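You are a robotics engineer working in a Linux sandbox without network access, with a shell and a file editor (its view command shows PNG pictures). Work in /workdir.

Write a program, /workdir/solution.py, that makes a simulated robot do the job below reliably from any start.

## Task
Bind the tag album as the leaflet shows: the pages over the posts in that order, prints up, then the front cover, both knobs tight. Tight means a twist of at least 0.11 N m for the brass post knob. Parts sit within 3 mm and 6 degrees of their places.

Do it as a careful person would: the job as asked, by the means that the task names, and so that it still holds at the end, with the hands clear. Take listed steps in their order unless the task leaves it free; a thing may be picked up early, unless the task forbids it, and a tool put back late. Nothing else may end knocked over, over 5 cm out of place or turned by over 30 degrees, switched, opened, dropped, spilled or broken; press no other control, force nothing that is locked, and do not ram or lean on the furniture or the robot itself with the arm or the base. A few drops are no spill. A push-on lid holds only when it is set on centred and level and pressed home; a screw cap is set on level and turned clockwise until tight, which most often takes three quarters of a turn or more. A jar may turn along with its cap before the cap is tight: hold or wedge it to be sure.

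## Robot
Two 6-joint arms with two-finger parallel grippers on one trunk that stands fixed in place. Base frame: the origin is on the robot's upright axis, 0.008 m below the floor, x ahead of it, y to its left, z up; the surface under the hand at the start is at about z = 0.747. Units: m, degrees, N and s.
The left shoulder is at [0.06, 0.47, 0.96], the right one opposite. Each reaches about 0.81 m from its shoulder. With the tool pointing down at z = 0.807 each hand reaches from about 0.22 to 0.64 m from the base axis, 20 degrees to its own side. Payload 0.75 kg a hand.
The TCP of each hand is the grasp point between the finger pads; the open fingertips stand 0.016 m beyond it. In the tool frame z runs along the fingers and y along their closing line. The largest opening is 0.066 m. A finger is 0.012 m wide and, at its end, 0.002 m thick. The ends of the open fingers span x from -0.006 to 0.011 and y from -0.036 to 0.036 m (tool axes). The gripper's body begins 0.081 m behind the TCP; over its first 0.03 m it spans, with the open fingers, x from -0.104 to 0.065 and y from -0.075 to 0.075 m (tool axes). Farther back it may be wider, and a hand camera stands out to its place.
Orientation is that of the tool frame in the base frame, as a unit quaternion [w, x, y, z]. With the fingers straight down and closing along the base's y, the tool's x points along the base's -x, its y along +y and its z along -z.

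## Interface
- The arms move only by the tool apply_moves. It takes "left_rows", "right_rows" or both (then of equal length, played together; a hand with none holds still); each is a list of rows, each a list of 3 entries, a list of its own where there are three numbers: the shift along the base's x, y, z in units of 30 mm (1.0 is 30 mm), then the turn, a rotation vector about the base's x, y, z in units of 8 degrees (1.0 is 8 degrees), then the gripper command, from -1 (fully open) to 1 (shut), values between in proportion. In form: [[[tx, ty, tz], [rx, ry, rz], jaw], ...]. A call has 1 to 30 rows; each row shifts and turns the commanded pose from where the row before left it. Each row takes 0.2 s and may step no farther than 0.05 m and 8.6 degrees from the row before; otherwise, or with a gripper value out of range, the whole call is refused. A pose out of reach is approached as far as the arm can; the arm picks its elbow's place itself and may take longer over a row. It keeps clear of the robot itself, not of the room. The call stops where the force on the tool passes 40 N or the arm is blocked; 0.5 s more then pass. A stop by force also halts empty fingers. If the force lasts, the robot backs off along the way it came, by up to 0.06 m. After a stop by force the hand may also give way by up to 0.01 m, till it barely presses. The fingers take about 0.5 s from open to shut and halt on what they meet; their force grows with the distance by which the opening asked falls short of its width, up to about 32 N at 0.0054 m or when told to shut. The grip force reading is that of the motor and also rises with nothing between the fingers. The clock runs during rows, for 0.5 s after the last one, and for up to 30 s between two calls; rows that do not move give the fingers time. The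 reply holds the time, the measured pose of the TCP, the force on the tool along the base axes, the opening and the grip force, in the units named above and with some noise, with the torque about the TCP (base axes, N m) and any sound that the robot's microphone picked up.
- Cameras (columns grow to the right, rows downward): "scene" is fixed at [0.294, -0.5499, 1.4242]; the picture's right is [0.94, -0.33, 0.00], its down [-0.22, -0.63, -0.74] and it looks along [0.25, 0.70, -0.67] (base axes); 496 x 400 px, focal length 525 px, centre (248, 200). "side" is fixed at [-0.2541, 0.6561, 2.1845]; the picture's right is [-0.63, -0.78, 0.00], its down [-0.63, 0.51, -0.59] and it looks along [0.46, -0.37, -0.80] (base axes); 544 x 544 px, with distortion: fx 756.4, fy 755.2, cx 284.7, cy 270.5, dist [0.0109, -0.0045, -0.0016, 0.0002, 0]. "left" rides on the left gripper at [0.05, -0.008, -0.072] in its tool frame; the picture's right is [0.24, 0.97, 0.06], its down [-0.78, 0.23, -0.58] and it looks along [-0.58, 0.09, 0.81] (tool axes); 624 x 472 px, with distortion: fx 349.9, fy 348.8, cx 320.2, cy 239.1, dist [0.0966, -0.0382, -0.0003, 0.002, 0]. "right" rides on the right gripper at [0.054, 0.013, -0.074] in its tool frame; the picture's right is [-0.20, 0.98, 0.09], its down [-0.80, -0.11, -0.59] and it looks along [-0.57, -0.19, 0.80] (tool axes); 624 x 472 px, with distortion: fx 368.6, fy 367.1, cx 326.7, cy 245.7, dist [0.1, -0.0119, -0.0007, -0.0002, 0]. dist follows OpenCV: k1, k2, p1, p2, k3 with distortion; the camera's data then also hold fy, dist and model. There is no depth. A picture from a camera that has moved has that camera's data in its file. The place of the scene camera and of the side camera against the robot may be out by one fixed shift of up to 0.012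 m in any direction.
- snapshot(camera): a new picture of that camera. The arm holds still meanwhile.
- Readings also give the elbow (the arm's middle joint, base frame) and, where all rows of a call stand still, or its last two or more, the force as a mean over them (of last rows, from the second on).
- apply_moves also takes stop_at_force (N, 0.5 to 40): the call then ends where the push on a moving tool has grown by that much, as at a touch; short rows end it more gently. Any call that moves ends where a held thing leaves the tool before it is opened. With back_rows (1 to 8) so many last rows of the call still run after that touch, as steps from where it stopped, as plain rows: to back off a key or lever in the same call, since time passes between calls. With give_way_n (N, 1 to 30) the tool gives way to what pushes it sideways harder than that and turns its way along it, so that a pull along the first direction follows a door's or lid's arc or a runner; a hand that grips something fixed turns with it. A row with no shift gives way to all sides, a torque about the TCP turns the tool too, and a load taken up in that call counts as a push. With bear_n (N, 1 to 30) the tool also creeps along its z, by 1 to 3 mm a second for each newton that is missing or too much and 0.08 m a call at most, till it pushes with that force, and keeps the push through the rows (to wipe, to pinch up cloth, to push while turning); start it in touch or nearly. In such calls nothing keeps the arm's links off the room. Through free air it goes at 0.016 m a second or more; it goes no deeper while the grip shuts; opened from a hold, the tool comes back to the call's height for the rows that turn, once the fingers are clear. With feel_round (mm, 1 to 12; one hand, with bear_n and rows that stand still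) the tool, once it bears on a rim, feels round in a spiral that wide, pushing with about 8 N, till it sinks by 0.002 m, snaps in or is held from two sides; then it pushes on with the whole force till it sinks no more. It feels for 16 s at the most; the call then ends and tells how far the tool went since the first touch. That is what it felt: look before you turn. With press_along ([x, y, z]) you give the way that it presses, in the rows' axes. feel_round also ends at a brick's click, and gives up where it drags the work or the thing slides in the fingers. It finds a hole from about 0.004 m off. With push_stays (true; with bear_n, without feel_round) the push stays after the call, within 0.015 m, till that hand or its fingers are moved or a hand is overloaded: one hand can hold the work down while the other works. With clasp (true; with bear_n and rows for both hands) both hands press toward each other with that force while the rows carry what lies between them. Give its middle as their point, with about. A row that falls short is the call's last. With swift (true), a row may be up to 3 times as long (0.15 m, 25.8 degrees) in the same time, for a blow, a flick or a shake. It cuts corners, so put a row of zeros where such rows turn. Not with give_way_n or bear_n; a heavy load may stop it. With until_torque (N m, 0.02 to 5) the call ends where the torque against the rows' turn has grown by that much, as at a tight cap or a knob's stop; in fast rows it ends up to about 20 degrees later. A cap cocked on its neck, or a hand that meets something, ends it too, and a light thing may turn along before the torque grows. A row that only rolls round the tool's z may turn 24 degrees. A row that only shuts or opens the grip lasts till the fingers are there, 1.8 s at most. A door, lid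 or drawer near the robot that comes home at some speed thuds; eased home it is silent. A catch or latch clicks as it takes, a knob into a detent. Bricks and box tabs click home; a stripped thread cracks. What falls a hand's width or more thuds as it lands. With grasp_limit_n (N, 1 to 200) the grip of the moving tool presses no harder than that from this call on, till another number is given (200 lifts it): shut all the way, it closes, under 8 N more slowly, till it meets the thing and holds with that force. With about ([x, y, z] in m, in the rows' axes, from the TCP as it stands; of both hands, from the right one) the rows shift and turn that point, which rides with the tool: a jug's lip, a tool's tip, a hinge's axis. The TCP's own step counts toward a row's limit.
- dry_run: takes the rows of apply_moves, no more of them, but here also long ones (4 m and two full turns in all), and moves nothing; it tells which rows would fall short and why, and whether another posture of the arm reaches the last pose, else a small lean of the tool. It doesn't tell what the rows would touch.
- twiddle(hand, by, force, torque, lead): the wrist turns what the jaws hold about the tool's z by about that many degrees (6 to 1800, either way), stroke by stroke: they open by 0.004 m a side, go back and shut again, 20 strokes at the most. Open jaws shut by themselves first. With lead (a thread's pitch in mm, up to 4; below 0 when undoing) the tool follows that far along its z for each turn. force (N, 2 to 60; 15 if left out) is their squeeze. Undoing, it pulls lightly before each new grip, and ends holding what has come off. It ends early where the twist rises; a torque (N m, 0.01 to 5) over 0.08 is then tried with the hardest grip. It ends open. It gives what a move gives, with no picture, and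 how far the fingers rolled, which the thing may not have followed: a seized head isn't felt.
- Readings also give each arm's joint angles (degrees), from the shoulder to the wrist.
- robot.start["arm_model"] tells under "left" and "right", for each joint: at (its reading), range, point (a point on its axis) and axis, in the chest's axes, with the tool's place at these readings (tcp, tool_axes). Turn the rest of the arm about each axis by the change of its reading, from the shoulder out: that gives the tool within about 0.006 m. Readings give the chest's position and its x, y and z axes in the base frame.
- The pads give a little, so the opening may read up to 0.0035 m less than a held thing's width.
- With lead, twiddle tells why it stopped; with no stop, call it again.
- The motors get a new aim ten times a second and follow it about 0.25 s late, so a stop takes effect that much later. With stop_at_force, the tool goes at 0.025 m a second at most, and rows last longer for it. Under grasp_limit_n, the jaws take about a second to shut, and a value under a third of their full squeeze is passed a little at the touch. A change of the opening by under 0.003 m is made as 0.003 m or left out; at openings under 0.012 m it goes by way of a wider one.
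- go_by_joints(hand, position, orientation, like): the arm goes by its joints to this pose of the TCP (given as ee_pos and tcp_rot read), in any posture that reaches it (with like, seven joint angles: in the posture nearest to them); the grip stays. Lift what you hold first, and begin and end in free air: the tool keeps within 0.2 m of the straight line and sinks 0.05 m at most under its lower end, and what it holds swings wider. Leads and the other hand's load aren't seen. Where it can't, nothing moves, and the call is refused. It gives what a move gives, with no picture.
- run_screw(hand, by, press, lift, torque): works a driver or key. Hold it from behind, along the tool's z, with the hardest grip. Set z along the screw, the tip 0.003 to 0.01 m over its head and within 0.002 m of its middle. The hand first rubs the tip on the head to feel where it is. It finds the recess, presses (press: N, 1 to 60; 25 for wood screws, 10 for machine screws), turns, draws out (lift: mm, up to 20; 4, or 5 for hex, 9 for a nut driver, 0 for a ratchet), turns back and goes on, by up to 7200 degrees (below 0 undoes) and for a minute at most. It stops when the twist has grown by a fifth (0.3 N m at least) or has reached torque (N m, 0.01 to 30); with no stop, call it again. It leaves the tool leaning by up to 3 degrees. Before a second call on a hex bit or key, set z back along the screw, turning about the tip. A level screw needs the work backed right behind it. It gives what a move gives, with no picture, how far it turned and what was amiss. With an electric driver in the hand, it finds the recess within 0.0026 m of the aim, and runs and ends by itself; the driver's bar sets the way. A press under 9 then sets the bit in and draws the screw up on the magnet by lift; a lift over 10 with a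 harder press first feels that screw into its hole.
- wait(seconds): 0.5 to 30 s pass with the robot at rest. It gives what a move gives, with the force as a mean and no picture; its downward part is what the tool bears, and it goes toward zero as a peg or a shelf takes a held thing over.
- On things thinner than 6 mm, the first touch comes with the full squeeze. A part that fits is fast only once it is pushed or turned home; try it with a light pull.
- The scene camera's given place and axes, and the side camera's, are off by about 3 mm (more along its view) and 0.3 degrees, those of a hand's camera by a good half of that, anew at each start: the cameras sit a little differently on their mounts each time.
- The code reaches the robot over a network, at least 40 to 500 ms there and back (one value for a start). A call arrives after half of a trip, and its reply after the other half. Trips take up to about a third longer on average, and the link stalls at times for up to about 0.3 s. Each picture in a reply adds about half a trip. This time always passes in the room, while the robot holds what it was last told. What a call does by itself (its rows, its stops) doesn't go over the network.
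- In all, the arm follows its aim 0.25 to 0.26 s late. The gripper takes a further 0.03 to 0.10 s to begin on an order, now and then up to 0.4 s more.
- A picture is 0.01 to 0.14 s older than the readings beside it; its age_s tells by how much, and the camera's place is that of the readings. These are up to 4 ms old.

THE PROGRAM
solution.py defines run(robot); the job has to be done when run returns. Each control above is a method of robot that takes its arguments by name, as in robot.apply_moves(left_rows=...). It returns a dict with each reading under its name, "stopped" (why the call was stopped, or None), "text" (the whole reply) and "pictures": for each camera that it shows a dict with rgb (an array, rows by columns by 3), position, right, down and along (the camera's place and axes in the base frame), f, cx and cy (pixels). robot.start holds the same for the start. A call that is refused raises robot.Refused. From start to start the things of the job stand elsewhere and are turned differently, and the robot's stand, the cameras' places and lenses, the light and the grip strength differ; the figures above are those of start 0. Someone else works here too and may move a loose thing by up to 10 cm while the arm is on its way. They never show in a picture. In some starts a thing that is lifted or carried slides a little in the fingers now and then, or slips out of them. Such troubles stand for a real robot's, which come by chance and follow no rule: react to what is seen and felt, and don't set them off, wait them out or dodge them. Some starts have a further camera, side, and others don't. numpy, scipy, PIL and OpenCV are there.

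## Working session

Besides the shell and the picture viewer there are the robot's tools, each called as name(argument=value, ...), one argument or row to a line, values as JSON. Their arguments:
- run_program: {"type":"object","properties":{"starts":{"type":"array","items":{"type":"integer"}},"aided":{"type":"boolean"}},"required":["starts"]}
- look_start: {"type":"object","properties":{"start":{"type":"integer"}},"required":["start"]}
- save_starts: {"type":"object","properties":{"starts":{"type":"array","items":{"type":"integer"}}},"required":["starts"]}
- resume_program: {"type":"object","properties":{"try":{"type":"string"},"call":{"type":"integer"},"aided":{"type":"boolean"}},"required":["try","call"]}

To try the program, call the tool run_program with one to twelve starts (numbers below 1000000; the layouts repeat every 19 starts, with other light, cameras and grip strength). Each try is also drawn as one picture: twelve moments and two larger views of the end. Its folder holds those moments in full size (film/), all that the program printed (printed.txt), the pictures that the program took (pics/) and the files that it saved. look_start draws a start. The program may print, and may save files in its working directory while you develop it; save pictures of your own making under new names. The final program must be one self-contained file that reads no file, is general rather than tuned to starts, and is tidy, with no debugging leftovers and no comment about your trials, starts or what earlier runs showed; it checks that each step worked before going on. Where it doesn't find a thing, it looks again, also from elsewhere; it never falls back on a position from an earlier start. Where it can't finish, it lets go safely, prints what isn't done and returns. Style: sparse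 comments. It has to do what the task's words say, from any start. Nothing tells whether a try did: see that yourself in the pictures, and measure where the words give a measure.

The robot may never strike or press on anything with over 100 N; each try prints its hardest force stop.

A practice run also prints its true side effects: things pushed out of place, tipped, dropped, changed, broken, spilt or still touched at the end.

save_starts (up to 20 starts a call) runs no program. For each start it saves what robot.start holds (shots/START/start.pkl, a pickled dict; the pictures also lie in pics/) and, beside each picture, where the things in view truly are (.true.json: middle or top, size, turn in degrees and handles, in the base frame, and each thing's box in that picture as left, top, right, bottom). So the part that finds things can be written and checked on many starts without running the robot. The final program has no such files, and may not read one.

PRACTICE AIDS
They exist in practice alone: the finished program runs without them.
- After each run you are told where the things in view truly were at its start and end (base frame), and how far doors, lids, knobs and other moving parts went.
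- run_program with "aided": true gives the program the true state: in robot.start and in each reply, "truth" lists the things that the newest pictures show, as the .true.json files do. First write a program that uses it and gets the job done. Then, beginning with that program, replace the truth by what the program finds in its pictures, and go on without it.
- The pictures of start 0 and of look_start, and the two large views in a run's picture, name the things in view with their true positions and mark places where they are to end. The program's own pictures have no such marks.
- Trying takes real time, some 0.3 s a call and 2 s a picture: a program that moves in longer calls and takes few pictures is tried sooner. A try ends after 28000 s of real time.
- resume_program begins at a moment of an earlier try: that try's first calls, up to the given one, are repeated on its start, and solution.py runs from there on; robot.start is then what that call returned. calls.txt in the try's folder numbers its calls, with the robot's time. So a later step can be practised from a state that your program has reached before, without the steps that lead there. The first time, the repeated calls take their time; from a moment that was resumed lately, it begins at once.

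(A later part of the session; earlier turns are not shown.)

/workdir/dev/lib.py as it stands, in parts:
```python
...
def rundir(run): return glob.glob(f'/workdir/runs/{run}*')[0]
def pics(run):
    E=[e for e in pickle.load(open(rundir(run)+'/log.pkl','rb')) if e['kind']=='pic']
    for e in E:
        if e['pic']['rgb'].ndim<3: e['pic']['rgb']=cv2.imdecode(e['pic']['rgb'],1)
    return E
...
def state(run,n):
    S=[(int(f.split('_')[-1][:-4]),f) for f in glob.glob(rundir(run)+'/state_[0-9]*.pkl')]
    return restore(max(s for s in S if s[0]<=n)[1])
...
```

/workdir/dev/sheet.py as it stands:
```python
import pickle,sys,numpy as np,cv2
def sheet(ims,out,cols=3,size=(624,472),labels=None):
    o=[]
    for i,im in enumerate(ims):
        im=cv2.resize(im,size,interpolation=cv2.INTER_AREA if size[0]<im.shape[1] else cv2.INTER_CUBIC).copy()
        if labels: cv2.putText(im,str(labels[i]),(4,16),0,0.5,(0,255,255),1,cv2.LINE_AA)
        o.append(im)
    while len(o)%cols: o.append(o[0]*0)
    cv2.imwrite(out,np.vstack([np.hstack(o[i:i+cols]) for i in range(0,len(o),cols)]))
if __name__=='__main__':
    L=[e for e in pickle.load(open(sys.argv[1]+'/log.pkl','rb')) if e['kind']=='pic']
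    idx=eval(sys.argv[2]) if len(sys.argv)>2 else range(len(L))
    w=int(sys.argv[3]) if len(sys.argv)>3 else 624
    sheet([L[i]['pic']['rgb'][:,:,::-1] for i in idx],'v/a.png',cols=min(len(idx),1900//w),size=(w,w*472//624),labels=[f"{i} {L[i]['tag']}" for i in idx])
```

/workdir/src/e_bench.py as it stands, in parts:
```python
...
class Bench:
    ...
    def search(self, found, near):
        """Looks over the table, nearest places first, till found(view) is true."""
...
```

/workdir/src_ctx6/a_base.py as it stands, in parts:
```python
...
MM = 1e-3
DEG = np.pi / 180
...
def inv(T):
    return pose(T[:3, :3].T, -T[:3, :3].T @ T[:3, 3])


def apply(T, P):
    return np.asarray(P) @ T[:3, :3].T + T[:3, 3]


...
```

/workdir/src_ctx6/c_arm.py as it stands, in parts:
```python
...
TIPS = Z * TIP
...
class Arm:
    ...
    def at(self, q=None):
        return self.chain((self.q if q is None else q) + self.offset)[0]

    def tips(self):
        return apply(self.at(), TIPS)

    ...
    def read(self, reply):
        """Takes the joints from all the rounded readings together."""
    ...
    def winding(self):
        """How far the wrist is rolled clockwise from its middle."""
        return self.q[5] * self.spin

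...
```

run_program(
  starts=[1004,1005,1006,1007],
)

```text
start 1004: the program ran to its end; ended at 1279 s after 928 calls; force stops 0; side effects: none; picture: runs/035_start1004/film.png
truly, at the start (base frame, m): album back cover middle [0.514, -0.048, 0.77], turned -38.0 degrees; blue album page middle [0.66, -0.185, 0.763], turned 85.0 degrees; yellow album page middle [0.51, -0.264, 0.763], turned -81.0 degrees; red album page middle [0.639, 0.159, 0.761], turned -78.0 degrees; green album page middle [0.489, 0.14, 0.761], turned 87.0 degrees; pink album page middle [0.625, 0.253, 0.761], turned -59.0 degrees; purple album page middle [0.52, -0.178, 0.763], turned -83.0 degrees; orange album page middle [0.658, -0.276, 0.763], turned 104.0 degrees; album front cover middle [0.478, 0.236, 0.762], turned -70.0 degrees; brass post knob middle [0.631, -0.333, 0.76], turned -175.0 degrees; brass post knob middle [0.51, -0.319, 0.76], turned 35.0 degrees; cover board middle [0.581, -0.258, 0.752], turned -94.0 degrees; page board middle [0.552, 0.198, 0.751], turned -84.0 degrees
truly, at the end (base frame, m): album back cover middle [0.287, 0.001, 0.77], turned 0.0 degrees; blue album page middle [0.287, 0.006, 0.752], turned 0.0 degrees; yellow album page middle [0.286, 0.006, 0.756], turned 0.0 degrees; red album page middle [0.286, 0.004, 0.761], turned 0.0 degrees; green album page middle [0.287, 0.004, 0.766], turned 1.0 degrees; pink album page middle [0.287, 0.004, 0.771], turned 1.0 degrees; purple album page middle [0.287, 0.004, 0.775], turned 1.0 degrees; orange album page middle [0.287, 0.004, 0.78], turned 1.0 degrees; album front cover middle [0.287, 0.0, 0.785], turned 1.0 degrees; brass post knob middle [0.267, -0.032,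 0.795], turned 23.0 degrees; brass post knob middle [0.267, 0.034, 0.795], turned -125.0 degrees; cover board middle [0.581, -0.259, 0.752], turned -94.0 degrees; page board middle [0.552, 0.198, 0.751], turned -84.0 degrees; yellow t-shirt middle [0.412, -0.725, 0.772], its own corners (two of the hem, then the upper outer ends) [[0.476, -0.739, 0.746], [0.443, -0.654, 0.746], [0.411, -0.628, 0.745], [0.461, -0.804, 0.745]], the middle of its top edge [0.312, -0.709, 0.746], 20% lying open
marks [2, 32, 36, 99, 123, 182, 204, 227, 259, 301, 337, 587, 887, 926] clock 1279.3
32 cal [[0.5, 0.2, -0.2, -1.2, -1.0, -1.9], [-0.8, 0.1, -0.2, 2.1, -0.3, -1.3]] misfit [ 1.16 14.78] 56 s 1.060
36 blyeregrpipuor
131 !! stopped in row 9 (left hand): the held thing left the tool; the commanded pose is now the  []
131 TROUBLE the left arm was stopped: stopped in row 9 (left hand): the held thing ['go', 'follow', 'play']
133 TROUBLE the red page is not in the hand ['free_hands', 'put', 'in_hand']
583 twist 0.153 idle 0.035 l cover 785.7
883 twist 0.178 idle 0.019 r cover 785.2
922 twist 0.199 idle 0.035 l cover 785.4
928 DONE

start 1005: the program ran to its end; ended at 1763 s after 1250 calls; force stops 0; side effects: tj back is still touched; tj blue is still touched; tj yellow is still touched; tj red is still touched; tj green is still touched; tj knob0 is still touched; picture: runs/035_start1005/film.png
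truly, at the start (base frame, m): album back cover middle [0.461, -0.04, 0.764], turned -50.0 degrees; blue album page middle [0.632, -0.208, 0.758], turned -78.0 degrees; yellow album page middle [0.499, -0.218, 0.758], turned 60.0 degrees; red album page middle [0.628, -0.311, 0.758], turned 113.0 degrees; green album page middle [0.501, 0.198, 0.759], turned -107.0 degrees; pink album page middle [0.614, 0.063, 0.759], turned 55.0 degrees; purple album page middle [0.472, 0.104, 0.759], turned -96.0 degrees; orange album page middle [0.494, -0.319, 0.758], turned -62.0 degrees; album front cover middle [0.645, 0.151, 0.759], turned -102.0 degrees; brass post knob middle [0.626, -0.4, 0.754], turned -44.0 degrees; brass post knob middle [0.541, -0.378, 0.754], turned -92.0 degrees; cover board middle [0.563, -0.297, 0.747], turned -87.0 degrees; page board middle [0.556, 0.13, 0.748], turned -108.0 degrees
truly, at the end (base frame, m): album back cover middle [0.283, 0.003, 0.764], turned -2.0 degrees; blue album page middle [0.284, 0.007, 0.747], turned -1.0 degrees; yellow album page middle [0.284, 0.007, 0.751], turned -1.0 degrees; red album page middle [0.284, 0.008, 0.756], turned -1.0 degrees; green album page middle [0.284, 0.007, 0.76], turned -1.0 degrees; pink album page middle [0.284, 0.007, 0.765], turned -1.0 degrees; purple album page middle [0.284, 0.007, 0.769], turned -1.0 degrees; orange album page middle [0.284, 0.007, 0.773], turned -1.0 degrees; album front cover middle [0.284, 0.002, 0.778], turned -2.0 degrees; brass post knob middle [0.264, -0.027, 0.787], turned 62.0 degrees; brass post knob middle [0.266, 0.035, 0.788], turned -88.0 degrees; page board middle [0.556, 0.13, 0.748], turned -108.0 degrees; cover board middle [0.563, -0.297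, 0.747], turned -87.0 degrees
marks [2, 32, 36, 80, 107, 132, 155, 197, 356, 379, 417, 655] clock 1762.6
32 cal [[-0.7, 0.1, -0.0, 2.8, 0.6, -1.9], [0.6, 0.3, -0.3, -3.1, 2.4, 1.2]] misfit [ 1.32 10.75] 37 s 0.995
36 blyeregrpipuor
1043 twist 0.095 idle 0.039 r cover 781.0
1084 twist 0.088 idle 0.040 r cover 781.0
1122 !! stopped in row 1 (right hand): the held thing left the tool; the commanded pose is now the []
1122 TROUBLE the right arm was stopped: stopped in row 1 (right hand): the held thi ['turn_knob', 'roll', 'play']
1164 twist 0.096 idle 0.041 r cover 780.8
1174 twist 0.092 idle 0.041 r cover 780.8
1189 !! stopped in row 1 (right hand): the held thing left the tool; the commanded pose is now the []
1189 TROUBLE the right arm was stopped: stopped in row 1 (right hand): the held thi ['turn_knob', 'roll', 'play']
1197 TROUBLE the album has moved ['fasten', 'see_album', 'level_album']
1250 !! stopped in row 1 (right hand): the held thing left the tool; the commanded pose is now the []
1250 TROUBLE the right arm was stopped: stopped in row 1 (right hand): the held thi ['turn_knob', 'roll', 'play']
1250 GAVE UP the right arm was stopped: stopped in row 1 (right hand): the held thing left the tool; the commanded pose is now the measured one

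start 1006: the program ran to its end; ended at 1112 s after 795 calls; force stops 0; side effects: none; picture: runs/035_start1006/film.png
truly, at the start (base frame, m): album back cover middle [0.471, 0.068, 0.759], turned 57.0 degrees; blue album page middle [0.627, 0.283, 0.752], turned -104.0 degrees; yellow album page middle [0.615, -0.067, 0.752], turned -56.0 degrees; red album page middle [0.493, 0.312, 0.752], turned 73.0 degrees; green album page middle [0.603, 0.186, 0.752], turned 71.0 degrees; pink album page middle [0.517, -0.221, 0.752], turned -66.0 degrees; purple album page middle [0.483, -0.122, 0.752], turned 94.0 degrees; orange album page middle [0.468, 0.22, 0.752], turned -84.0 degrees; album front cover middle [0.65, -0.166, 0.753], turned -79.0 degrees; brass post knob middle [0.647, -0.283, 0.749], turned -105.0 degrees; brass post knob middle [0.599, -0.268, 0.749], turned 54.0 degrees; page board middle [0.545, 0.252, 0.741], turned -102.0 degrees; cover board middle [0.575, -0.181, 0.741], turned -71.0 degrees
truly, at the end (base frame, m): album back cover middle [0.283, -0.001, 0.759], turned -2.0 degrees; blue album page middle [0.283, 0.003, 0.74], turned -2.0 degrees; yellow album page middle [0.283, 0.003, 0.745], turned -2.0 degrees; red album page middle [0.283, 0.003, 0.75], turned -2.0 degrees; green album page middle [0.282, 0.004, 0.755], turned -2.0 degrees; pink album page middle [0.282, 0.004, 0.759], turned -2.0 degrees; purple album page middle [0.283, 0.002, 0.764], turned -3.0 degrees; orange album page middle [0.283, 0.003, 0.769], turned -2.0 degrees; album front cover middle [0.282, -0.001, 0.774], turned -3.0 degrees; brass post knob middle [0.262, -0.033, 0.784], turned 27.0 degrees; brass post knob middle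 [0.265, 0.033, 0.784], turned 178.0 degrees; page board middle [0.545, 0.252, 0.741], turned -102.0 degrees; cover board middle [0.575, -0.181, 0.741], turned -71.0 degrees; yellow t-shirt middle [0.445, -0.657, 0.761], its own corners (two of the hem, then the upper outer ends) [[0.51, -0.668, 0.734], [0.472, -0.584, 0.734], [0.439, -0.561, 0.734], [0.498, -0.734, 0.734]], the middle of its top edge [0.344, -0.647, 0.734], 20% lying open
marks [2, 33, 44, 92, 134, 159, 184, 209, 233, 258, 305, 539, 760, 793] clock 1112.3
33 cal [[-1.2, -0.1, 0.2, 2.2, 0.1, 2.7], [-0.5, 0.1, -0.4, 2.2, -0.4, 0.8]] misfit [ 1.55 21.65] 43 s 1.060
44 blyeregrpipuor
535 twist 0.157 idle 0.026 l cover 775.6
548 TROUBLE a knob has moved ['carry', 'take', 'seize']
756 twist 0.166 idle 0.024 r cover 775.5
789 twist 0.212 idle 0.026 l cover 774.9
795 DONE

start 1007: the program ran to its end; ended at 1107 s after 841 calls; force stops 0; side effects: none; picture: runs/035_start1007/film.png
truly, at the start (base frame, m): album back cover middle [0.51, 0.073, 0.772], turned 124.0 degrees; blue album page middle [0.486, -0.161, 0.765], turned 119.0 degrees; yellow album page middle [0.476, -0.06, 0.765], turned 75.0 degrees; red album page middle [0.626, -0.045, 0.765], turned -77.0 degrees; green album page middle [0.613, 0.261, 0.765], turned -90.0 degrees; pink album page middle [0.607, 0.359, 0.765], turned 109.0 degrees; purple album page middle [0.485, 0.252, 0.765], turned -67.0 degrees; orange album page middle [0.482, 0.344, 0.765], turned -73.0 degrees; album front cover middle [0.638, -0.142, 0.765], turned -65.0 degrees; brass post knob middle [0.62, -0.217, 0.762], turned -108.0 degrees; brass post knob middle [0.534, -0.206, 0.762], turned 126.0 degrees; cover board middle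 [0.561, -0.14, 0.755], turned -83.0 degrees
truly, at the end (base frame, m): album back cover middle [0.284, 0.005, 0.772], turned 0.0 degrees; blue album page middle [0.284, 0.009, 0.754], turned 0.0 degrees; yellow album page middle [0.284, 0.009, 0.759], turned 0.0 degrees; red album page middle [0.284, 0.008, 0.763], turned 0.0 degrees; green album page middle [0.285, 0.009, 0.768], turned 0.0 degrees; pink album page middle [0.285, 0.009, 0.772], turned 0.0 degrees; purple album page middle [0.283, 0.008, 0.776], turned 0.0 degrees; orange album page middle [0.283, 0.009, 0.781], turned 0.0 degrees; album front cover middle [0.283, 0.005, 0.785], turned 0.0 degrees; brass post knob middle [0.266, -0.025, 0.795], turned -172.0 degrees; brass post knob middle [0.266, 0.036, 0.795], turned 11.0 degrees; page board middle [0.546, 0.304, 0.755], turned -86.0 degrees; cover board middle [0.561, -0.14, 0.755], turned -83.0 degrees; yellow t-shirt middle [0.431, -0.614, 0.775], its own corners (two of the hem, then the upper outer ends) [[0.495, -0.625, 0.749], [0.458, -0.541, 0.749], [0.426, -0.517, 0.749], [0.483, -0.691, 0.749]], the middle of its top edge [0.33, -0.602, 0.749], 20% lying open
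marks [2, 33, 38, 82, 105, 147, 174, 199, 222, 246, 287, 522, 741, 839] clock 1107.3
33 cal [[0.1, 0.1, -0.2, 1.8, -2.6, -0.1], [0.4, 0.4, -0.1, -3.6, 0.4, 1.9]] misfit [ 1.2  24.01] 42 s 0.975
38 blyeregrpipuor
501 twist 0.136 idle 0.025 l cover 787.6
518 twist 0.163 idle 0.025 l cover 787.6
737 twist 0.167 idle 0.019 r cover 789.4
778 twist 0.145 idle 0.025 l cover 787.5
787 twist 0.112 idle 0.025 l cover 787.5
806 twist 0.131 idle 0.025 l cover 787.5
819 twist 0.118 idle 0.025 l cover 787.5
828 twist 0.126 idle 0.025 l cover 787.5
835 twist 0.145 idle 0.025 l cover 787.5
841 DONE
```

```bash
cd /workdir; cat > dev/kt.py <<'E'
import sys,re,glob,numpy as np
lo=int(sys.argv[2]) if len(sys.argv)>2 else 0
for d in sorted(glob.glob(f'/workdir/runs/{sys.argv[1]}*')):
    print(d[14:]); R=[]
    for l in open(d+'/trace.txt'):
        n=re.search(r'call (\d+)',l) if l.startswith('==') else re.match(r'\s*(\d+)',l)
        if not n or int(n.group(1))<lo: continue
        if ' roll q6' in l: R.append([float(v) for v in re.findall(r'-?\d+\.?\d*',l.replace('q6',''))])
        elif ' twist ' in l:
            r=np.array(R); R=[]
            r=r[np.flatnonzero(r[:,-1]>.02)[-1]+1:] if (r[:,-1]>.02).any() else r
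            print(n.group(1),'roll %d'%(r[-1,1]+150),'T',' '.join('%d'%round(100*t) for t in r[:-1,3]),'|',r[0,4:7].round(1),'d',(r[-1,4:7]-r[0,4:7]).round(1),'w %.1f'%(1000*r[:,-1].min()),'fz %.0f'%r[:,7].mean(),l.split('twist ')[1].split()[0])
        elif re.search('TROUBLE|holds|start (T|F)|^== 1[0-9]',l): print(l.strip()[:110])
E
python3 dev/kt.py 035_start1005 417; python3 dev/kt.py 035_start1007 470
```

```text
035_start1005
== 10 screwing the first knob on call 417 clock 646.4
469 holds True
469 start True 7 depth 5.4
522 roll 300 T 2 8 0 3 3 1 4 4 -2 8 3 4 3 4 5 | [270.5  33.3 787.6] d [ 0.8 -0.3 -0.2] w 15.8 fz 1 0.019
558 roll 300 T 2 5 4 -4 3 1 -3 3 2 -2 7 3 5 0 0 | [270.1  34.  787.8] d [-0.6 -0.2 -0.8] w 15.8 fz 2 0.012
577 roll 300 T 5 1 2 -1 2 4 3 1 -2 0 -1 0 1 6 7 | [269.7  34.3 786.9] d [-1.4  0.2 -0.8] w 15.8 fz 1 0.013
599 roll 300 T -1 3 2 3 4 3 2 5 5 8 -2 4 -2 -2 5 | [268.5  33.3 788.5] d [ 0.8  0.2 -0.9] w 15.8 fz 4 0.016
625 roll 300 T 1 2 -1 1 7 2 6 0 6 -2 3 2 1 -2 4 | [268.4  34.2 786.4] d [-0.4  0.1 -0.8] w 15.8 fz 1 0.014
651 roll 218 T 0 1 -2 -1 -1 -1 1 5 10 6 9 13 12 21 16 21 | [268.7  33.4 786.7] d [ 0.8  0.9 -0.8] w 15.8 fz 3 0.171
== 11 screwing the second knob on call 655 clock 966.6
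689 start True 4 depth 5.3
734 roll 299 T -1 1 5 6 3 3 8 4 5 8 4 4 -3 2 -2 | [267.4 -30.7 786.9] d [-0.6 -0.3 -0.7] w 15.8 fz 2 0.015
756 roll 300 T -1 0 3 2 6 5 7 5 1 2 4 3 5 1 2 | [267.  -30.1 787.4] d [-0.8  0.6 -0.7] w 15.8 fz 4 0.012
778 roll 300 T 6 -7 0 0 4 5 4 3 4 4 7 8 6 4 7 | [266.6 -30.1 785.9] d [-0.3  0.4 -0.6] w 15.8 fz 1 0.014
801 roll 300 T 4 3 0 1 9 5 5 4 2 -1 6 4 4 3 2 | [266.9 -29.5 786.3] d [-0.7  0.4 -0.7] w 15.8 fz 1 0.018
823 roll 300 T 2 0 1 4 2 8 3 5 3 1 4 4 5 2 -4 | [266.8 -29.7 787.5] d [-0.6  0.6 -0.8] w 15.8 fz 3 0.015
862 roll 300 T 4 2 2 3 3 -3 7 1 -1 14 16 13 10 11 9 2 9 7 16 7 7 7 | [266.6 -29.4 788.2] d [-0.2  0.4 -1.7] w 15.8 fz 4 0.111
872 roll 32 T 13 21 18 9 4 13 | [266.8 -29.3 785.9] d [ 2.1 -0.6  0.2] w 15.5 fz 2 0.139
882 TROUBLE the right arm was stopped: stopped in row 1 (right hand): the held thi ['turn_knob', 'roll', 'play
914 roll 35 T 4 13 8 | [259.6 -29.8 788. ] d [ 2.1 -0.4 -0.1] w 15.5 fz 3 0.045
922 roll 38 T 8 16 7 10 | [259.4 -29.8 787.5] d [ 2.9 -0.7 -0.2] w 15.5 fz 3 0.073
927 TROUBLE the right arm was stopped: stopped in row 1 (right hand): the held thi ['turn_knob', 'roll', 'play
981 roll 245 T 5 10 9 10 12 5 4 6 10 15 14 11 12 13 10 10 10 16 12 11 9 17 16 20 18 | [253.2 -29.9 786.3] d [ 0.1  0.7 -0.9] w 15.8 fz 2 0.145
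993 roll 43 T 13 14 14 17 18 14 7 1 | [253.7 -29.3 785.5] d [ 0.8 -0.3  0. ] w 15.8 fz 1 0.127
1011 roll 88 T 6 12 8 8 -1 11 14 | [252.9 -29.7 786.4] d [ 4.2 -4.9 -1.5] w 12.2 fz 1 0.059
1030 roll 147 T 16 8 5 9 9 14 4 8 5 8 10 17 | [252.  -29.1 786.8] d [ 0.  -6.2 -1.4] w 10.8 fz 4 0.058
1043 roll 44 T 10 21 13 6 4 | [252.4 -28.8 786.8] d [-1.7  1.1 -0.4] w 15.8 fz 2 0.095
1084 roll 300 T 8 16 9 7 7 6 20 10 9 2 17 6 0 3 8 8 19 9 7 4 16 6 10 6 6 11 | [252.3 -29.4 786.7] d [-0.2 -0.7 -2.1] w 15.8 fz 2 0.088
1100 roll 46 T 7 13 14 5 9 | [252.4 -28.5 787.1] d [ 2.3 -1.  -0.2] w 15.5 fz 4 0.063
1122 TROUBLE the right arm was stopped: stopped in row 1 (right hand): the held thi ['turn_knob', 'roll', 'pla
1164 roll 42 T 12 -1 7 12 11 19 3 6 | [244.8 -28.5 787.1] d [ 2.8 -0.2 -0.1] w 15.5 fz 3 0.096
1174 roll 49 T 7 17 18 5 11 14 | [245.3 -28.5 785.8] d [ 2.5 -0.9 -0.3] w 15.5 fz 2 0.092
1189 TROUBLE the right arm was stopped: stopped in row 1 (right hand): the held thi ['turn_knob', 'roll', 'pla
1197 TROUBLE the album has moved ['fasten', 'see_album', 'level_album']
1250 TROUBLE the right arm was stopped: stopped in row 1 (right hand): the held thi ['turn_knob', 'roll', 'pla
035_start1007
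485 roll 296 T 6 6 5 2 4 2 4 10 14 7 8 5 11 15 | [270.3  30.  791.8] d [ 0.6  0.  -0.4] w 15.4 fz 1 0.077
501 roll 42 T 13 16 12 9 20 17 12 20 | [270.7  30.1 793.7] d [ 0.3  0.1 -0.3] w 15.5 fz 3 0.136
518 roll 42 T 19 16 10 9 11 19 17 21 | [270.9  30.2 793.4] d [-1.  -1.4  0.1] w 15.5 fz 2 0.163
== 11 screwing the second knob on call 522 clock 709.7
571 start True 4 depth 6.3
618 roll 300 T 4 0 1 2 -2 -2 1 0 1 1 3 4 0 2 3 | [270.9 -31.7 795. ] d [ 0.3 -0.9 -0.9] w 15.5 fz 2 0.011
641 roll 300 T 3 3 3 2 -1 3 -1 2 -1 4 4 3 3 5 1 | [271.2 -31.8 794.2] d [-0.  -0.1 -0.5] w 15.5 fz 2 0.008
663 roll 300 T 2 0 2 3 -4 3 3 5 -4 -1 4 2 3 1 2 | [271.3 -32.  795.6] d [ 0.1  0.2 -0.3] w 15.5 fz 2 0.009
687 roll 300 T 7 1 -3 3 -2 -2 -1 -1 2 1 -3 -3 0 -1 6 | [271.1 -32.4 794.7] d [ 0.1 -0.2 -0.6] w 15.5 fz 2 0.015
714 roll 300 T -3 -2 -1 -2 2 -1 1 7 3 3 -1 5 6 0 7 | [271.5 -32.2 795.9] d [-0.2  0.1 -0.9] w 15.5 fz 3 0.018
737 roll 286 T -2 -3 -1 3 0 3 3 4 -1 6 6 2 10 19 17 20 | [271.6 -32.  794.4] d [-0.4 -0.5 -0.6] w 15.5 fz 2 0.167
== 12 checking the first knob call 741 clock 982.1
778 roll 42 T 22 15 13 8 12 18 20 13 | [270.8  28.3 792.7] d [-0.9 -1.  -0.1] w 15.5 fz 1 0.145
787 roll 27 T 22 16 4 12 15 | [270.6  28.1 792.6] d [-0.9 -1.2 -0.1] w 15.4 fz 2 0.112
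806 roll 22 T 24 20 2 7 | [270.7  29.  793.2] d [-1.6 -1.7  0.2] w 15.2 fz 2 0.131
819 roll 22 T 20 20 3 7 | [270.6  28.8 794.2] d [-2.1 -1.3  0. ] w 15.0 fz 1 0.118
828 roll 27 T 21 18 6 10 15 | [269.6  29.  793.9] d [-1.2 -1.8  0.1] w 15.2 fz 2 0.126
835 roll 17 T 25 19 7 | [270.   28.7 792.8] d [-1.  -0.9  0. ] w 15.4 fz 0 0.145
== 13 clearing the hands call 839 clock 1102.3
```

```bash
cd /workdir && grep -l "until_torque" runs/*/solution.py | tr '\n' ' '; echo; grep -l "twiddle" runs/*/solution.py | tr '\n' ' '; echo; grep -h "until_torque\|twiddle" runs/*/solution.py | sort | uniq -c | cut -c1-220; grep -h "torque" runs/*/printed.txt runs/*/trace.txt 2>/dev/null | grep -i "stop\|twist\|grown" | cut -c1-220 | head -20
python3 - <<'E'
import pickle,glob,numpy as np
for d in sorted(glob.glob('/workdir/runs/03[345]*')):
    L=pickle.load(open(d+'/log.pkl','rb'))
    print(d[14:],[(s,np.median([e['r'][s+'_gripper_force'] for e in L if e['kind']=='apply_moves' and .013<e['r'][s+'_grip_width']<.019])) for s in ('left','right')])
E
```

```text
runs/017_start14/solution.py runs/022_start14/solution.py 
runs/014_start14/solution.py 
      1                 arm.roll(WIND - arm.q[5], until_torque=0.08)
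      1             stopped = turn(150, 4 * MM, until_torque=0.08); report()
      1         r = robot.twiddle(hand='right', by=360, force=12, lead=1.0); print(r['text']); arm.read(r); arm.look(); print(tk(robot), tr(robot, 'back'), (apply(arm.at(), point) - post) / MM)
dict_keys(['stopped', 'text', 'clock', 'left_ee_pos', 'left_tcp_rot', 'left_wrist_force', 'left_mean force', 'left_ft_torque', 'left_grip_width', 'left_gripper_force', 'left_joint angles', 'left_elbow', 'right_ee_pos', '
the right arm was stopped: stopped in row 7 (right hand): the torque grew by the amount asked; the commanded pose is now the measured one
381 !! stopped in row 7 (right hand): the torque grew by the amount asked; the commanded pose is  []
381 TROUBLE the right arm was stopped: stopped in row 7 (right hand): the torque g ['run', 'roll', 'play']
033_start9 [('left', np.float64(29.0)), ('right', np.float64(29.05))]
034_start13 [('left', np.float64(33.0)), ('right', np.float64(33.0))]
034_start15 [('left', np.float64(32.9)), ('right', np.float64(33.0))]
035_start1004 [('left', np.float64(33.0)), ('right', np.float64(33.0))]
035_start1005 [('left', np.float64(22.1)), ('right', np.float64(22.0))]
035_start1006 [('left', np.float64(33.1)), ('right', np.float64(33.0))]
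035_start1007 [('left', np.float64(26.0)), ('right', np.float64(26.0))]
```

```bash
cd /workdir && cut -c1-200 runs/017_start14/printed.txt | head -40; tail -25 runs/022_start14/trace.txt | cut -c1-170; grep -A22 "^def run" runs/022_start14/solution.py | tail -24; grep -i "roll\|stroke\|twist" runs/014_start14/printed.txt | cut -c1-300 | head -5
python3 - <<'E'
import pickle,glob,numpy as np
for d in sorted(glob.glob('/workdir/runs/02[2-8]*')):
  try:
    L=pickle.load(open(d+'/log.pkl','rb'))
    print(d[14:],np.median([e['r'][s+'_gripper_force']  for s in ('left','right') for e in L if e['kind']=='apply_moves' and .013<e['r'][s+'_grip_width']<.019] or [0]),end='; ')
  except Exception as x: pass
E
```

```text
345 q6 -149.7 lag -0.45 tips [ 1.7   0.27 -2.62] -2.2 0.02 0.0298 [([0.27, -0.01, 0.788], -132.0, 0)] [([0.302, 0.007, 0.762], 87.0, 0)]
== state s0 at call 346 clock 585.5
349 q6 150.2 lag -0.19 tips [ 2.4   1.56 -3.92] 4.1 0.01 0.0157 [([0.272, -0.009, 0.787], -72.0, 0)] [([0.304, 0.007, 0.762], 86.0, 0)]
353 q6 -150.0 lag -0.30 tips [ 2.85  2.44 -2.75] -2.3 -0.01 0.0298 [([0.272, -0.009, 0.787], -72.0, 0)] [([0.304, 0.007, 0.762], 86.0, 0)]
== state s1 at call 354 clock 608.8
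357 q6 149.9 lag 0.14 tips [ 2.66  4.27 -4.6 ] 4.5 0.01 0.0158 [([0.273, -0.006, 0.786], -11.0, 1)] [([0.305, 0.009, 0.762], 83.0, 1)]
361 q6 -149.4 lag -0.82 tips [ 3.18  5.79 -2.61] -2.2 -0.03 0.0298 [([0.273, -0.005, 0.786], -11.0, 0)] [([0.305, 0.009, 0.762], 83.0, 0)]
== state s2 at call 362 clock 631.9
365 q6 150.0 lag -0.24 tips [ 3.25  7.04 -4.46] 3.4 -0.02 0.0158 [([0.273, -0.002, 0.786], 49.0, 0)] [([0.306, 0.011, 0.762], 80.0, 0)]
369 q6 -149.6 lag -0.93 tips [ 3.29  8.72 -3.8 ] -3.0 -0.03 0.0298 [([0.273, -0.002, 0.786], 49.0, 0)] [([0.306, 0.011, 0.762], 81.0, 0)]
== state s3 at call 370 clock 656.7
373 q6 149.9 lag -0.23 tips [ 3.05  9.86 -6.2 ] 2.7 0.07 0.0158 [([0.273, 0.001, 0.785], 109.0, 1)] [([0.307, 0.012, 0.762], 77.0, 1)]
377 q6 -149.5 lag -1.11 tips [ 2.93 11.49 -3.22] -3.0 -0.02 0.0298 [([0.273, 0.001, 0.785], 110.0, 0)] [([0.307, 0.012, 0.761], 78.0, 0)]
== state s4 at call 378 clock 680.2
381 q6 149.6 lag -0.09 tips [ 4.84 13.57 -5.29] 2.5 0.05 0.0158 [([0.275, 0.004, 0.785], 177.0, 0)] [([0.26, 0.036, 0.761], 174.0, 0)]
== state seated at call 381 clock 692.1
383 q6 157.0 lag 0.18 tips [ 4.89 13.96 -6.06] 6.8 0.11 0.0162 [([0.274, 0.003, 0.785], 175.0, 0)] [([0.26, 0.036, 0.761], 173.0, 0)]
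385 q6 164.4 lag 0.09 tips [ 5.52 14.54 -6.33] 6.5 0.06 0.0157 [([0.274, 0.003, 0.785], 175.0, 0)] [([0.26, 0.036, 0.761], 173.0, 0)]
387 q6 171.7 lag 0.19 tips [ 6.11 15.32 -6.56] 7.2 0.09 0.0157 [([0.274, 0.003, 0.785], 175.0, 0)] [([0.26, 0.036, 0.761], 173.0, 0)]
389 q6 174.8 lag 4.47 tips [ 6.53 15.51 -6.97] 9.5 0.1 0.0157 [([0.274, 0.003, 0.785], 175.0, 0)] [([0.26, 0.036, 0.761], 173.0, 0)]
   !! 390 apply_moves stopped in row 6 (right hand): the held thing left the tool; the commanded pose is now the measured one ['stopped in row 6 (right hand): the held thing left the tool; the command
391 q6 175.3 lag -0.58 tips [  8.38  15.21 -10.97] 1.9 -0.01 0.0 [([0.269, -0.007, 0.785], 158.0, 0)] [([0.265, 0.029, 0.762], 156.0, 0)]
   !! 392 apply_moves stopped in row 1 (right hand): the held thing left the tool; the commanded pose is now the measured one ['stopped in row 1 (right hand): the held thing left the tool; the command
393 q6 175.3 lag -0.63 tips [  8.43  15.25 -11.1 ] 4.0 -0.06 0.0 [([0.269, -0.007, 0.785], 158.0, 0)] [([0.265, 0.029, 0.761], 156.0, 0)]
395 q6 175.2 lag 7.55 tips [  8.62  15.63 -11.12] 10.7 0.01 0.0 [([0.269, -0.007, 0.785], 158.0, 0)] [([0.265, 0.029, 0.761], 156.0, 0)]
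397 q6 175.1 lag 7.65 tips [  9.66  15.77 -11.37] 11.7 0.02 0.0 [([0.269, -0.007, 0.785], 158.0, 0)] [([0.265, 0.029, 0.761], 156.0, 0)]
   341 spot right the back cover [299.79   7.07 742.99] yaw 85.5 tilt 0.0 [([0.303, 0.007, 0.762], 86.0, 0)]
   344 aim calls 2 [-0.22  0.7  -0.21]
   345 swing miss 1.6 z 785.6 True
   346 swing miss 1.6 z 785.6 True
   347 swing miss 1.6 z 785.6 True
   350 roll q6 149 lag 1.19 T 0.02 [268.82  -8.31 784.56] 11.1 0.0157
   353 swing miss -0.1 z 799.9
   354 roll q6 -149 lag -0.99 T -0.04 [271.56  -2.52 801.96] -2.4 0.0656
   355 spot right the back cover [300.13   7.4  743.01] yaw 85.5 tilt 0.0 [([0.304, 0.007, 0.762], 86.0, 0)]
   356 aim calls 0 [ 0.06 -0.47 -0.25]
   357 swing miss 0.5 z 784.6 True
   360 roll q6 150 lag 0.47 T 0.08 [268.18  -7.54 783.58] 12.2 0.0157
   363 swing miss -0.1 z 800.0
   364 roll q6 -149 lag -0.89 T -0.06 [270.7   -2.05 801.39] -1.4 0.0656
   365 spot right the back cover [299.98   7.63 743.1 ] yaw 85.1 tilt 0.0 [([0.303, 0.008, 0.762], 85.0, 0)]
   367 aim calls 1 [0.49 0.54 0.1 ]
   368 swing miss -1.1 z 783.1 True
   371 roll q6 149 lag 0.79 T 0.03 [268.46  -8.22 782.26] 11.5 0.0157
   374 swing miss -0.4 z 799.7
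   375 roll q6 -149 lag -0.56 T 0.04 [270.75  -1.79 801.87] -3.1 0.0656
   376 spot right the back cover [300.06   8.15 743.  ] yaw 84.8 tilt 0.0 [([0.304, 0.008, 0.762], 85.0, 0)]
   377 aim calls 0 [ 0.25 -0.39 -0.15]
   378 swing miss -1.0 z 783.2 True
381 !! stopped in row 7 (right hand): the torque grew by the amount asked; the commanded pose is  []
381 TROUBLE the right arm was stopped: stopped in row 7 (right hand): the torque g ['run', 'roll', 'play']
LOG = []; NOTES = []; TRACE = open('trace.txt', 'w')
U = slack(1, 1, 1, 1)
class Spy:
    def __init__(s, robot):
--
def run(robot):
    robot = Spy(robot); robot.n = 282
    k, job = restore('/workdir/runs/021_start14/state_282.pkl', robot); globals()['JOB'] = job; arm = job.arms[1]
    try:
        for t in (.5, 2): print(t, [robot.wait(seconds=t)['right_ft_torque'][2] for i in range(7)])
        for i in range(11):
            job.grip_knob(arm, 0); arm.press(10 * MM)
            try:
                arm.roll(WIND - arm.q[5], until_torque=0.08)
            except Halted as e:
                print(e); print(arm.q[5] / DEG, arm.tips() / MM, arm.torque, robot.last['right_wrist_force'])
                for i in range(3):
                    arm.read(robot.wait(seconds=.5)); print(arm.q[5] / DEG, arm.tips() / MM, arm.torque, robot.last['right_wrist_force'])
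                arm.look(); print(tr('knob')[0], tr('back'))
                arm.grip(NARROW); print('open', arm.tips() / MM)
                arm.read(robot.wait(seconds=1)); print('open', arm.tips() / MM)
                break
            arm.press(0); arm.grip(NARROW); print(tr('knob')[0], tr('back'))
    finally: save()
   !! 279 twiddle the grip shut on nothing ['fingers rolled: 229.0', 'strokes: 5', 'stopped: the grip shut on nothing']
fingers rolled: 229.0
strokes: 5
022_start14 33.0; 023_start1 0.0; 023_start2 0.1; 024_start1 33.0; 024_start2 33.0; 025_start1 33.0; 026_start3 0.0; 026_start6 33.0; 026_start7 25.0; 026_start8 33.0; 027_start11 0.0; 027_start3 33.0; 027_start7 0.0; 027_start9 0.1; 028_start11 28.0; 028_start12 31.0; 028_start7 0.0; 028_start9 29.0; 
```

```bash
cd /workdir && cut -c1-200 runs/022_start14/printed.txt | head -30; python3 - <<'E'
exec(open('/workdir/dev/lib.py').read())
A=[e for e in pics('034_start15') if 'peek' in e['tag'] or 'start_thread' in e['tag']]
B=[e for e in pics('035_start1005') if 'seize' in e['tag'] and e['n']>420][:3]
ims=[]
for e in A[:3]+B:
    ims.append(cv2.resize(e['pic']['rgb'][60:300,160:480,::-1],(640,480),interpolation=cv2.INTER_CUBIC))
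sheet(ims,'/workdir/v/a.png',3,(560,420),[e['tag'] for e in A[:3]+B])
E
```

```text
0.5 [-0.02, 0.0, 0.0, -0.01, -0.01, 0.0, -0.01]
2 [-0.01, 0.0, -0.05, -0.01, 0.02, -0.01, -0.02]
([0.27, -0.011, 0.79], 108.0, 0) [([0.301, 0.007, 0.762], 88.0, 0)]
([0.27, -0.01, 0.789], 168.0, 0) [([0.302, 0.007, 0.762], 88.0, 0)]
([0.271, -0.009, 0.788], -131.0, 0) [([0.303, 0.008, 0.762], 87.0, 0)]
([0.272, -0.01, 0.788], -71.0, 0) [([0.303, 0.007, 0.762], 88.0, 0)]
([0.271, -0.01, 0.787], -10.0, 0) [([0.303, 0.007, 0.762], 86.0, 0)]
([0.272, -0.009, 0.786], 50.0, 0) [([0.304, 0.007, 0.762], 86.0, 0)]
([0.271, -0.008, 0.786], 109.0, 0) [([0.303, 0.008, 0.762], 85.0, 0)]
the right arm was stopped: stopped in row 7 (right hand): the torque grew by the amount asked; the commanded pose is now the measured one
-16.578397829356614 [268.53  -5.49 782.24] -0.05972619848208281 [2.3, 5.1, -0.7]
-16.88748902050216 [268.52  -5.48 782.25] -0.013000552499459516 [1.3, 3.2, -0.4]
-16.88748902050216 [268.52  -5.48 782.25] -0.031311185311521626 [1.6, 4.0, -1.5]
-16.88748902050216 [268.52  -5.48 782.25] -0.03264599197674699 [1.5, 3.9, 0.5]
([0.271, -0.008, 0.785], 37.0, 0) [([0.306, -0.016, 0.761], 46.0, 0)]
open [269.12  -5.76 782.22]
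open [269.12  -5.76 782.22]
```

View /workdir/v/a.png

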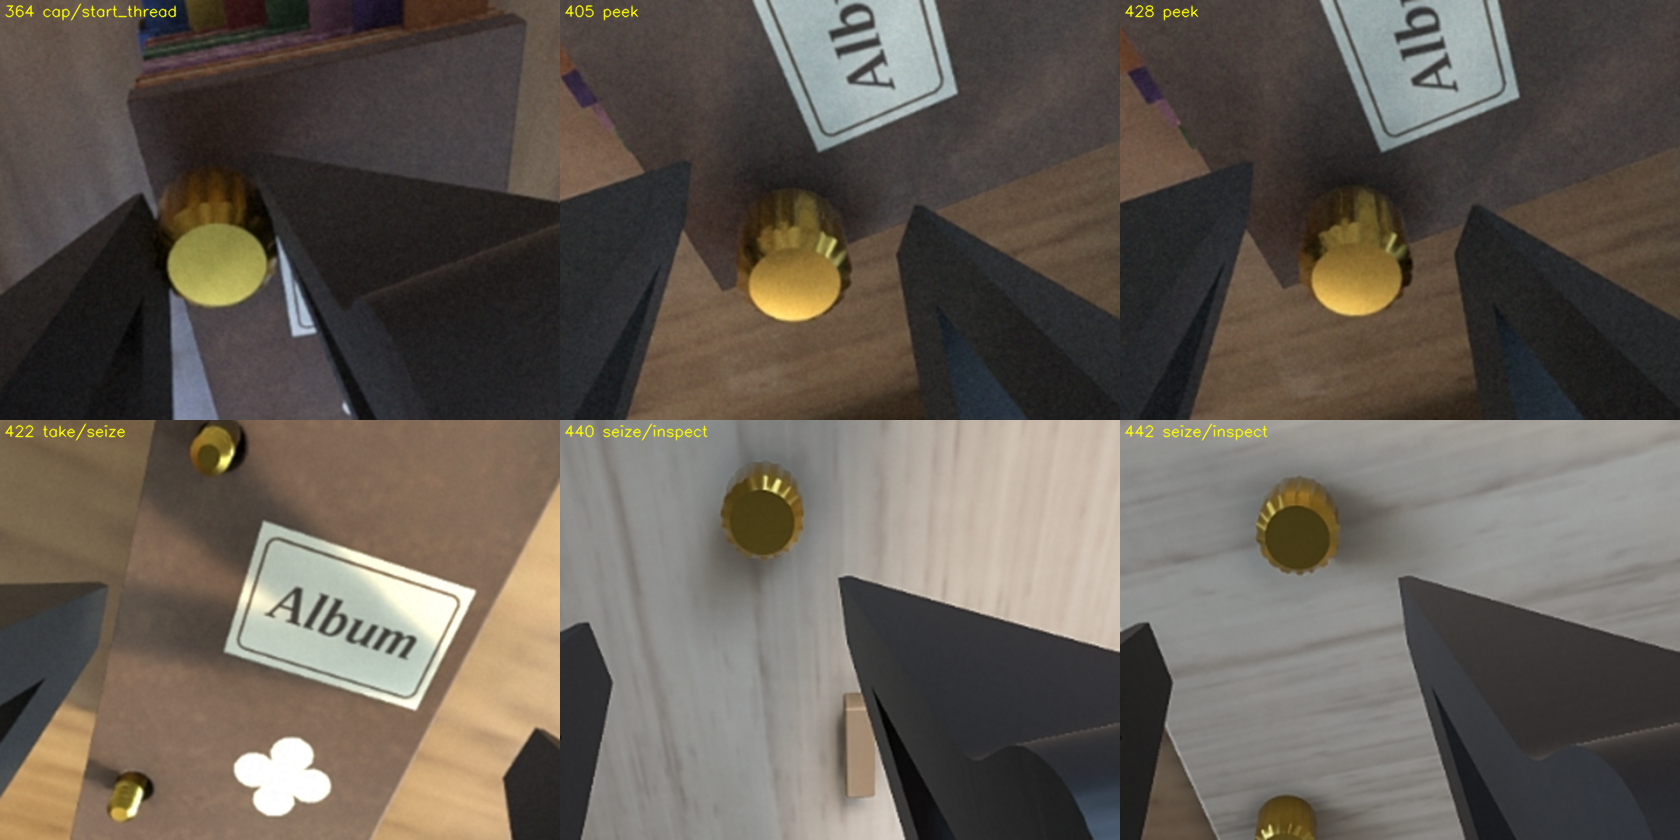

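```bash
cd /workdir && cat > dev/t52.py <<'E'
exec(open('/workdir/dev/lib.py').read())
run,lo,hi,k=sys.argv[1],int(sys.argv[2]),int(sys.argv[3]),int(sys.argv[4])
job=state(run,lo); arm=job.arms[k]; oth=arm.other; local=None
for e in pickle.load(open(rundir(run)+'/log.pkl','rb')):
    if e['kind']=='apply_moves' and lo<=e['n']<=hi:
        r=e['r']; arm.read(r); oth.read(r)
        if local is None: local=apply(inv(oth.at()),arm.tips())
        c=apply(oth.at(),local)
        print(e['n'],'%4.0f T %5.2f'%(arm.winding()/DEG,arm.torque),arm.tips()/MM,'by brace',c/MM,'in tool',(apply(inv(arm.at()),c)-TIPS)/MM,'w',arm.width,oth.width,r[oth.side+'_gripper_force'],r[arm.side+'_wrist_force'])
E
python3 dev/t52.py 035_start1005 844 882 1; grep "spot" runs/035_start1005/trace.txt | awk '$1>690 && $1<930' | cut -c1-100
```

```text
844  -33 T -0.03 [266.19 -30.26 787.9 ] by brace [266.19 -30.26 787.9 ] in tool [0. 0. 0.] w 0.0158 0.0551 13.8 [-4.3, -7.1, 3.7]
845  -11 T  0.07 [266.1  -30.32 787.87] by brace [266.29 -30.19 787.92] in tool [-0.18 -0.15 -0.06] w 0.0158 0.0551 14.4 [-4.6, -6.5, 3.3]
846   11 T  0.01 [265.78 -30.   787.88] by brace [266.29 -30.19 787.92] in tool [-0.17 -0.51 -0.05] w 0.0158 0.0551 14.1 [-3.3, -5.9, 2.9]
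847   33 T -0.01 [265.61 -29.92 787.79] by brace [266.37 -30.18 787.93] in tool [-0.52 -0.61 -0.14] w 0.0158 0.0551 14.1 [-5.3, -8.2, 4.9]
848   55 T  0.14 [265.65 -29.54 787.64] by brace [266.37 -30.18 787.93] in tool [-0.61 -0.75 -0.29] w 0.0158 0.0551 14.5 [-1.2, -4.2, 4.3]
849   60 T  0.16 [265.57 -29.53 787.66] by brace [266.37 -30.12 787.91] in tool [-0.76 -0.64 -0.25] w 0.0158 0.0551 14.4 [-2.1, -3.7, 2.3]
850   65 T  0.13 [265.84 -29.49 787.74] by brace [266.37 -30.12 787.91] in tool [-0.55 -0.62 -0.17] w 0.0158 0.0551 13.9 [-0.7, -4.1, 3.9]
851   70 T  0.10 [266.06 -29.55 787.75] by brace [266.3  -30.07 787.88] in tool [-0.31 -0.48 -0.13] w 0.0158 0.0551 14.4 [-1.5, -2.5, 3.0]
852   75 T  0.11 [266.4  -29.44 787.72] by brace [266.3  -30.07 787.88] in tool [-0.03 -0.63 -0.15] w 0.0162 0.0551 14.5 [0.2, -3.7, 4.1]
853   80 T  0.09 [266.82 -29.81 787.56] by brace [266.3  -30.07 787.88] in tool [ 0.42 -0.39 -0.32] w 0.0162 0.0551 14.1 [-2.4, -5.3, 4.3]
854   85 T  0.02 [267.12 -29.99 787.48] by brace [266.3  -30.06 787.81] in tool [ 0.75 -0.37 -0.32] w 0.0162 0.0551 13.7 [0.4, -1.8, 10.1]
855   90 T  0.09 [266.73 -29.83 786.86] by brace [266.3  -30.   787.79] in tool [ 0.31 -0.35 -0.92] w 0.0158 0.0551 14.0 [-0.5, -2.7, 2.4]
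856  111 T  0.07 [266.63 -29.87 786.71] by brace [266.38 -29.99 787.79] in tool [ 0.07 -0.28 -1.08] w 0.0166 0.0551 14.2 [-1.0, -0.9, 2.2]
857  133 T  0.16 [266.33 -29.55 786.38] by brace [266.51 -29.97 787.76] in tool [-0.45  0.02 -1.38] w 0.0162 0.0551 14.9 [-0.7, -0.8, 2.8]
858  139 T  0.07 [266.3  -29.3  786.38] by brace [266.51 -29.97 787.76] in tool [-0.69  0.04 -1.38] w 0.0162 0.0551 14.3 [-0.7, -0.9, 1.6]
859  144 T  0.07 [266.36 -29.4  786.37] by brace [266.49 -29.98 787.84] in tool [-0.6   0.03 -1.46] w 0.0162 0.0551 14.3 [-1.4, -1.1, 1.8]
860  149 T  0.07 [266.38 -29.13 786.34] by brace [266.49 -29.98 787.84] in tool [-0.86  0.05 -1.49] w 0.0158 0.0551 14.4 [-0.9, -2.0, 5.6]
861  150 T -0.10 [266.43 -28.98 786.5 ] by brace [266.49 -29.98 787.84] in tool [-1.   -0.01 -1.34] w 0.0158 0.0551 14.2 [0.6, 0.3, 6.8]
862  149 T  0.06 [266.63 -28.16 786.55] by brace [266.49 -29.98 787.84] in tool [-1.81 -0.28 -1.29] w 0.036 0.0551 14.7 [0.9, 2.4, 1.5]
863 -149 T  0.01 [266.71 -29.69 786.02] by brace [266.49 -29.98 787.84] in tool [-0.35  0.13 -1.81] w 0.036 0.0551 14.5 [-0.2, -1.6, 1.1]
864 -150 T -0.03 [266.87 -29.18 785.96] by brace [266.49 -29.98 787.84] in tool [-0.76  0.46 -1.88] w 0.0158 0.0551 14.2 [0.2, 1.1, 4.6]
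865 -143 T  0.13 [266.85 -29.26 785.93] by brace [266.34 -30.02 787.87] in tool [-0.8   0.46 -1.94] w 0.0158 0.0551 14.0 [-0.1, 0.0, 0.0]
866 -138 T  0.21 [267.09 -29.23 785.99] by brace [266.06 -30.09 787.84] in tool [-1.28  0.43 -1.85] w 0.0158 0.0551 14.1 [0.3, -0.3, 1.6]
867 -133 T  0.18 [267.26 -29.18 786.01] by brace [265.49 -30.24 787.85] in tool [-2.01  0.51 -1.84] w 0.0158 0.0551 14.2 [-0.7, -1.5, 1.9]
868 -128 T  0.09 [267.66 -29.25 786.03] by brace [265.41 -30.43 787.97] in tool [-2.43  0.71 -1.95] w 0.0162 0.0551 13.6 [1.5, 0.3, 2.6]
869 -122 T  0.04 [268.43 -29.52 786.05] by brace [265.25 -30.44 787.96] in tool [-3.26  0.58 -1.91] w 0.0158 0.0551 14.8 [1.7, -0.4, 3.0]
870 -118 T  0.13 [268.89 -29.83 786.13] by brace [265.1  -30.47 788.  ] in tool [-3.8   0.55 -1.87] w 0.0155 0.0551 14.6 [2.6, -0.4, 3.5]
871 -118 T -0.00 [268.92 -29.85 786.12] by brace [265.1  -30.47 788.  ] in tool [-3.83  0.53 -1.88] w 0.0158 0.0551 14.7 [0.1, -4.3, 3.7]
872 -118 T  0.03 [268.3  -29.51 786.07] by brace [265.25 -30.51 788.05] in tool [-3.07  0.93 -1.98] w 0.0356 0.0551 13.9 [-0.8, -3.2, 0.6]
873 -150 T -0.01 [267.62 -29.27 786.03] by brace [265.4  -30.53 788.04] in tool [-2.56 -0.16 -2.  ] w 0.0356 0.0551 14.8 [0.5, 0.8, 1.9]
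874 -150 T  0.05 [269.64 -23.83 802.83] by brace [265.4  -30.53 788.04] in tool [-7.7   3.47 14.51] w 0.0356 0.0551 13.8 [3.3, 7.4, -0.7]
875 -151 T  0.03 [268.37 -24.76 803.71] by brace [265.4  -30.53 788.04] in tool [-6.02  3.39 15.5 ] w 0.0356 0.0551 14.6 [-1.8, -2.0, -0.5]
876 -151 T  0.02 [266.78 -27.99 791.78] by brace [265.4  -30.53 788.04] in tool [-2.57  1.36  3.73] w 0.0356 0.0551 14.0 [-1.1, -3.7, 1.8]
877 -151 T  0.03 [266.27 -29.53 785.96] by brace [265.4  -30.53 788.04] in tool [-1.3   0.35 -2.07] w 0.0356 0.0551 14.6 [-2.0, -4.7, 1.6]
878 -151 T -0.03 [265.94 -29.67 785.7 ] by brace [265.39 -30.59 788.06] in tool [-1.    0.46 -2.35] w 0.0158 0.0551 14.4 [-3.0, -5.8, 1.6]
879 -143 T  0.07 [266.13 -29.68 785.75] by brace [265.39 -30.59 788.06] in tool [-1.09  0.49 -2.3 ] w 0.0158 0.0551 14.4 [-2.1, -3.1, 1.2]
880 -121 T  0.04 [267.16 -30.24 785.52] by brace [263.98 -30.89 788.17] in tool [-3.24  0.41 -2.63] w 0.0158 0.0551 14.7 [-2.8, -6.4, 1.1]
881  -99 T  0.00 [271.19 -32.98 785.68] by brace [263.1  -30.74 787.24] in tool [-8.39  0.41 -1.57] w 0.009 0.0551 12.8 [0.1, -6.9, 1.5]
882  -77 T -0.01 [272.73 -34.69 785.72] by brace [262.74 -30.66 787.44] in tool [-10.22   3.37  -1.8 ] w 0.0 0.0551 13.0 [1.0, 2.2, 1.1]
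   695 spot left the back cover [286.45   2.93 745.35] yaw -0.4 tilt 0.0 []
   697 spot left the back cover [286.81   2.51 746.05] yaw -0.3 tilt 0.0 []
   700 spot left the back cover [286.8    2.31 745.78] yaw -0.3 tilt 0.0 []
   706 spot right the back cover [284.43   0.79 746.18] yaw 2.1 tilt 0.0 []
   890 spot left the back cover [279.79   0.44 746.11] yaw -1.7 tilt 0.0 []
   892 spot left the back cover [279.93   0.19 745.83] yaw -1.7 tilt 0.0 []
   895 spot left the back cover [279.96   0.03 745.93] yaw -1.7 tilt 0.0 []
   901 spot right the back cover [278.72   0.87 745.82] yaw -0.9 tilt 0.0 []
```

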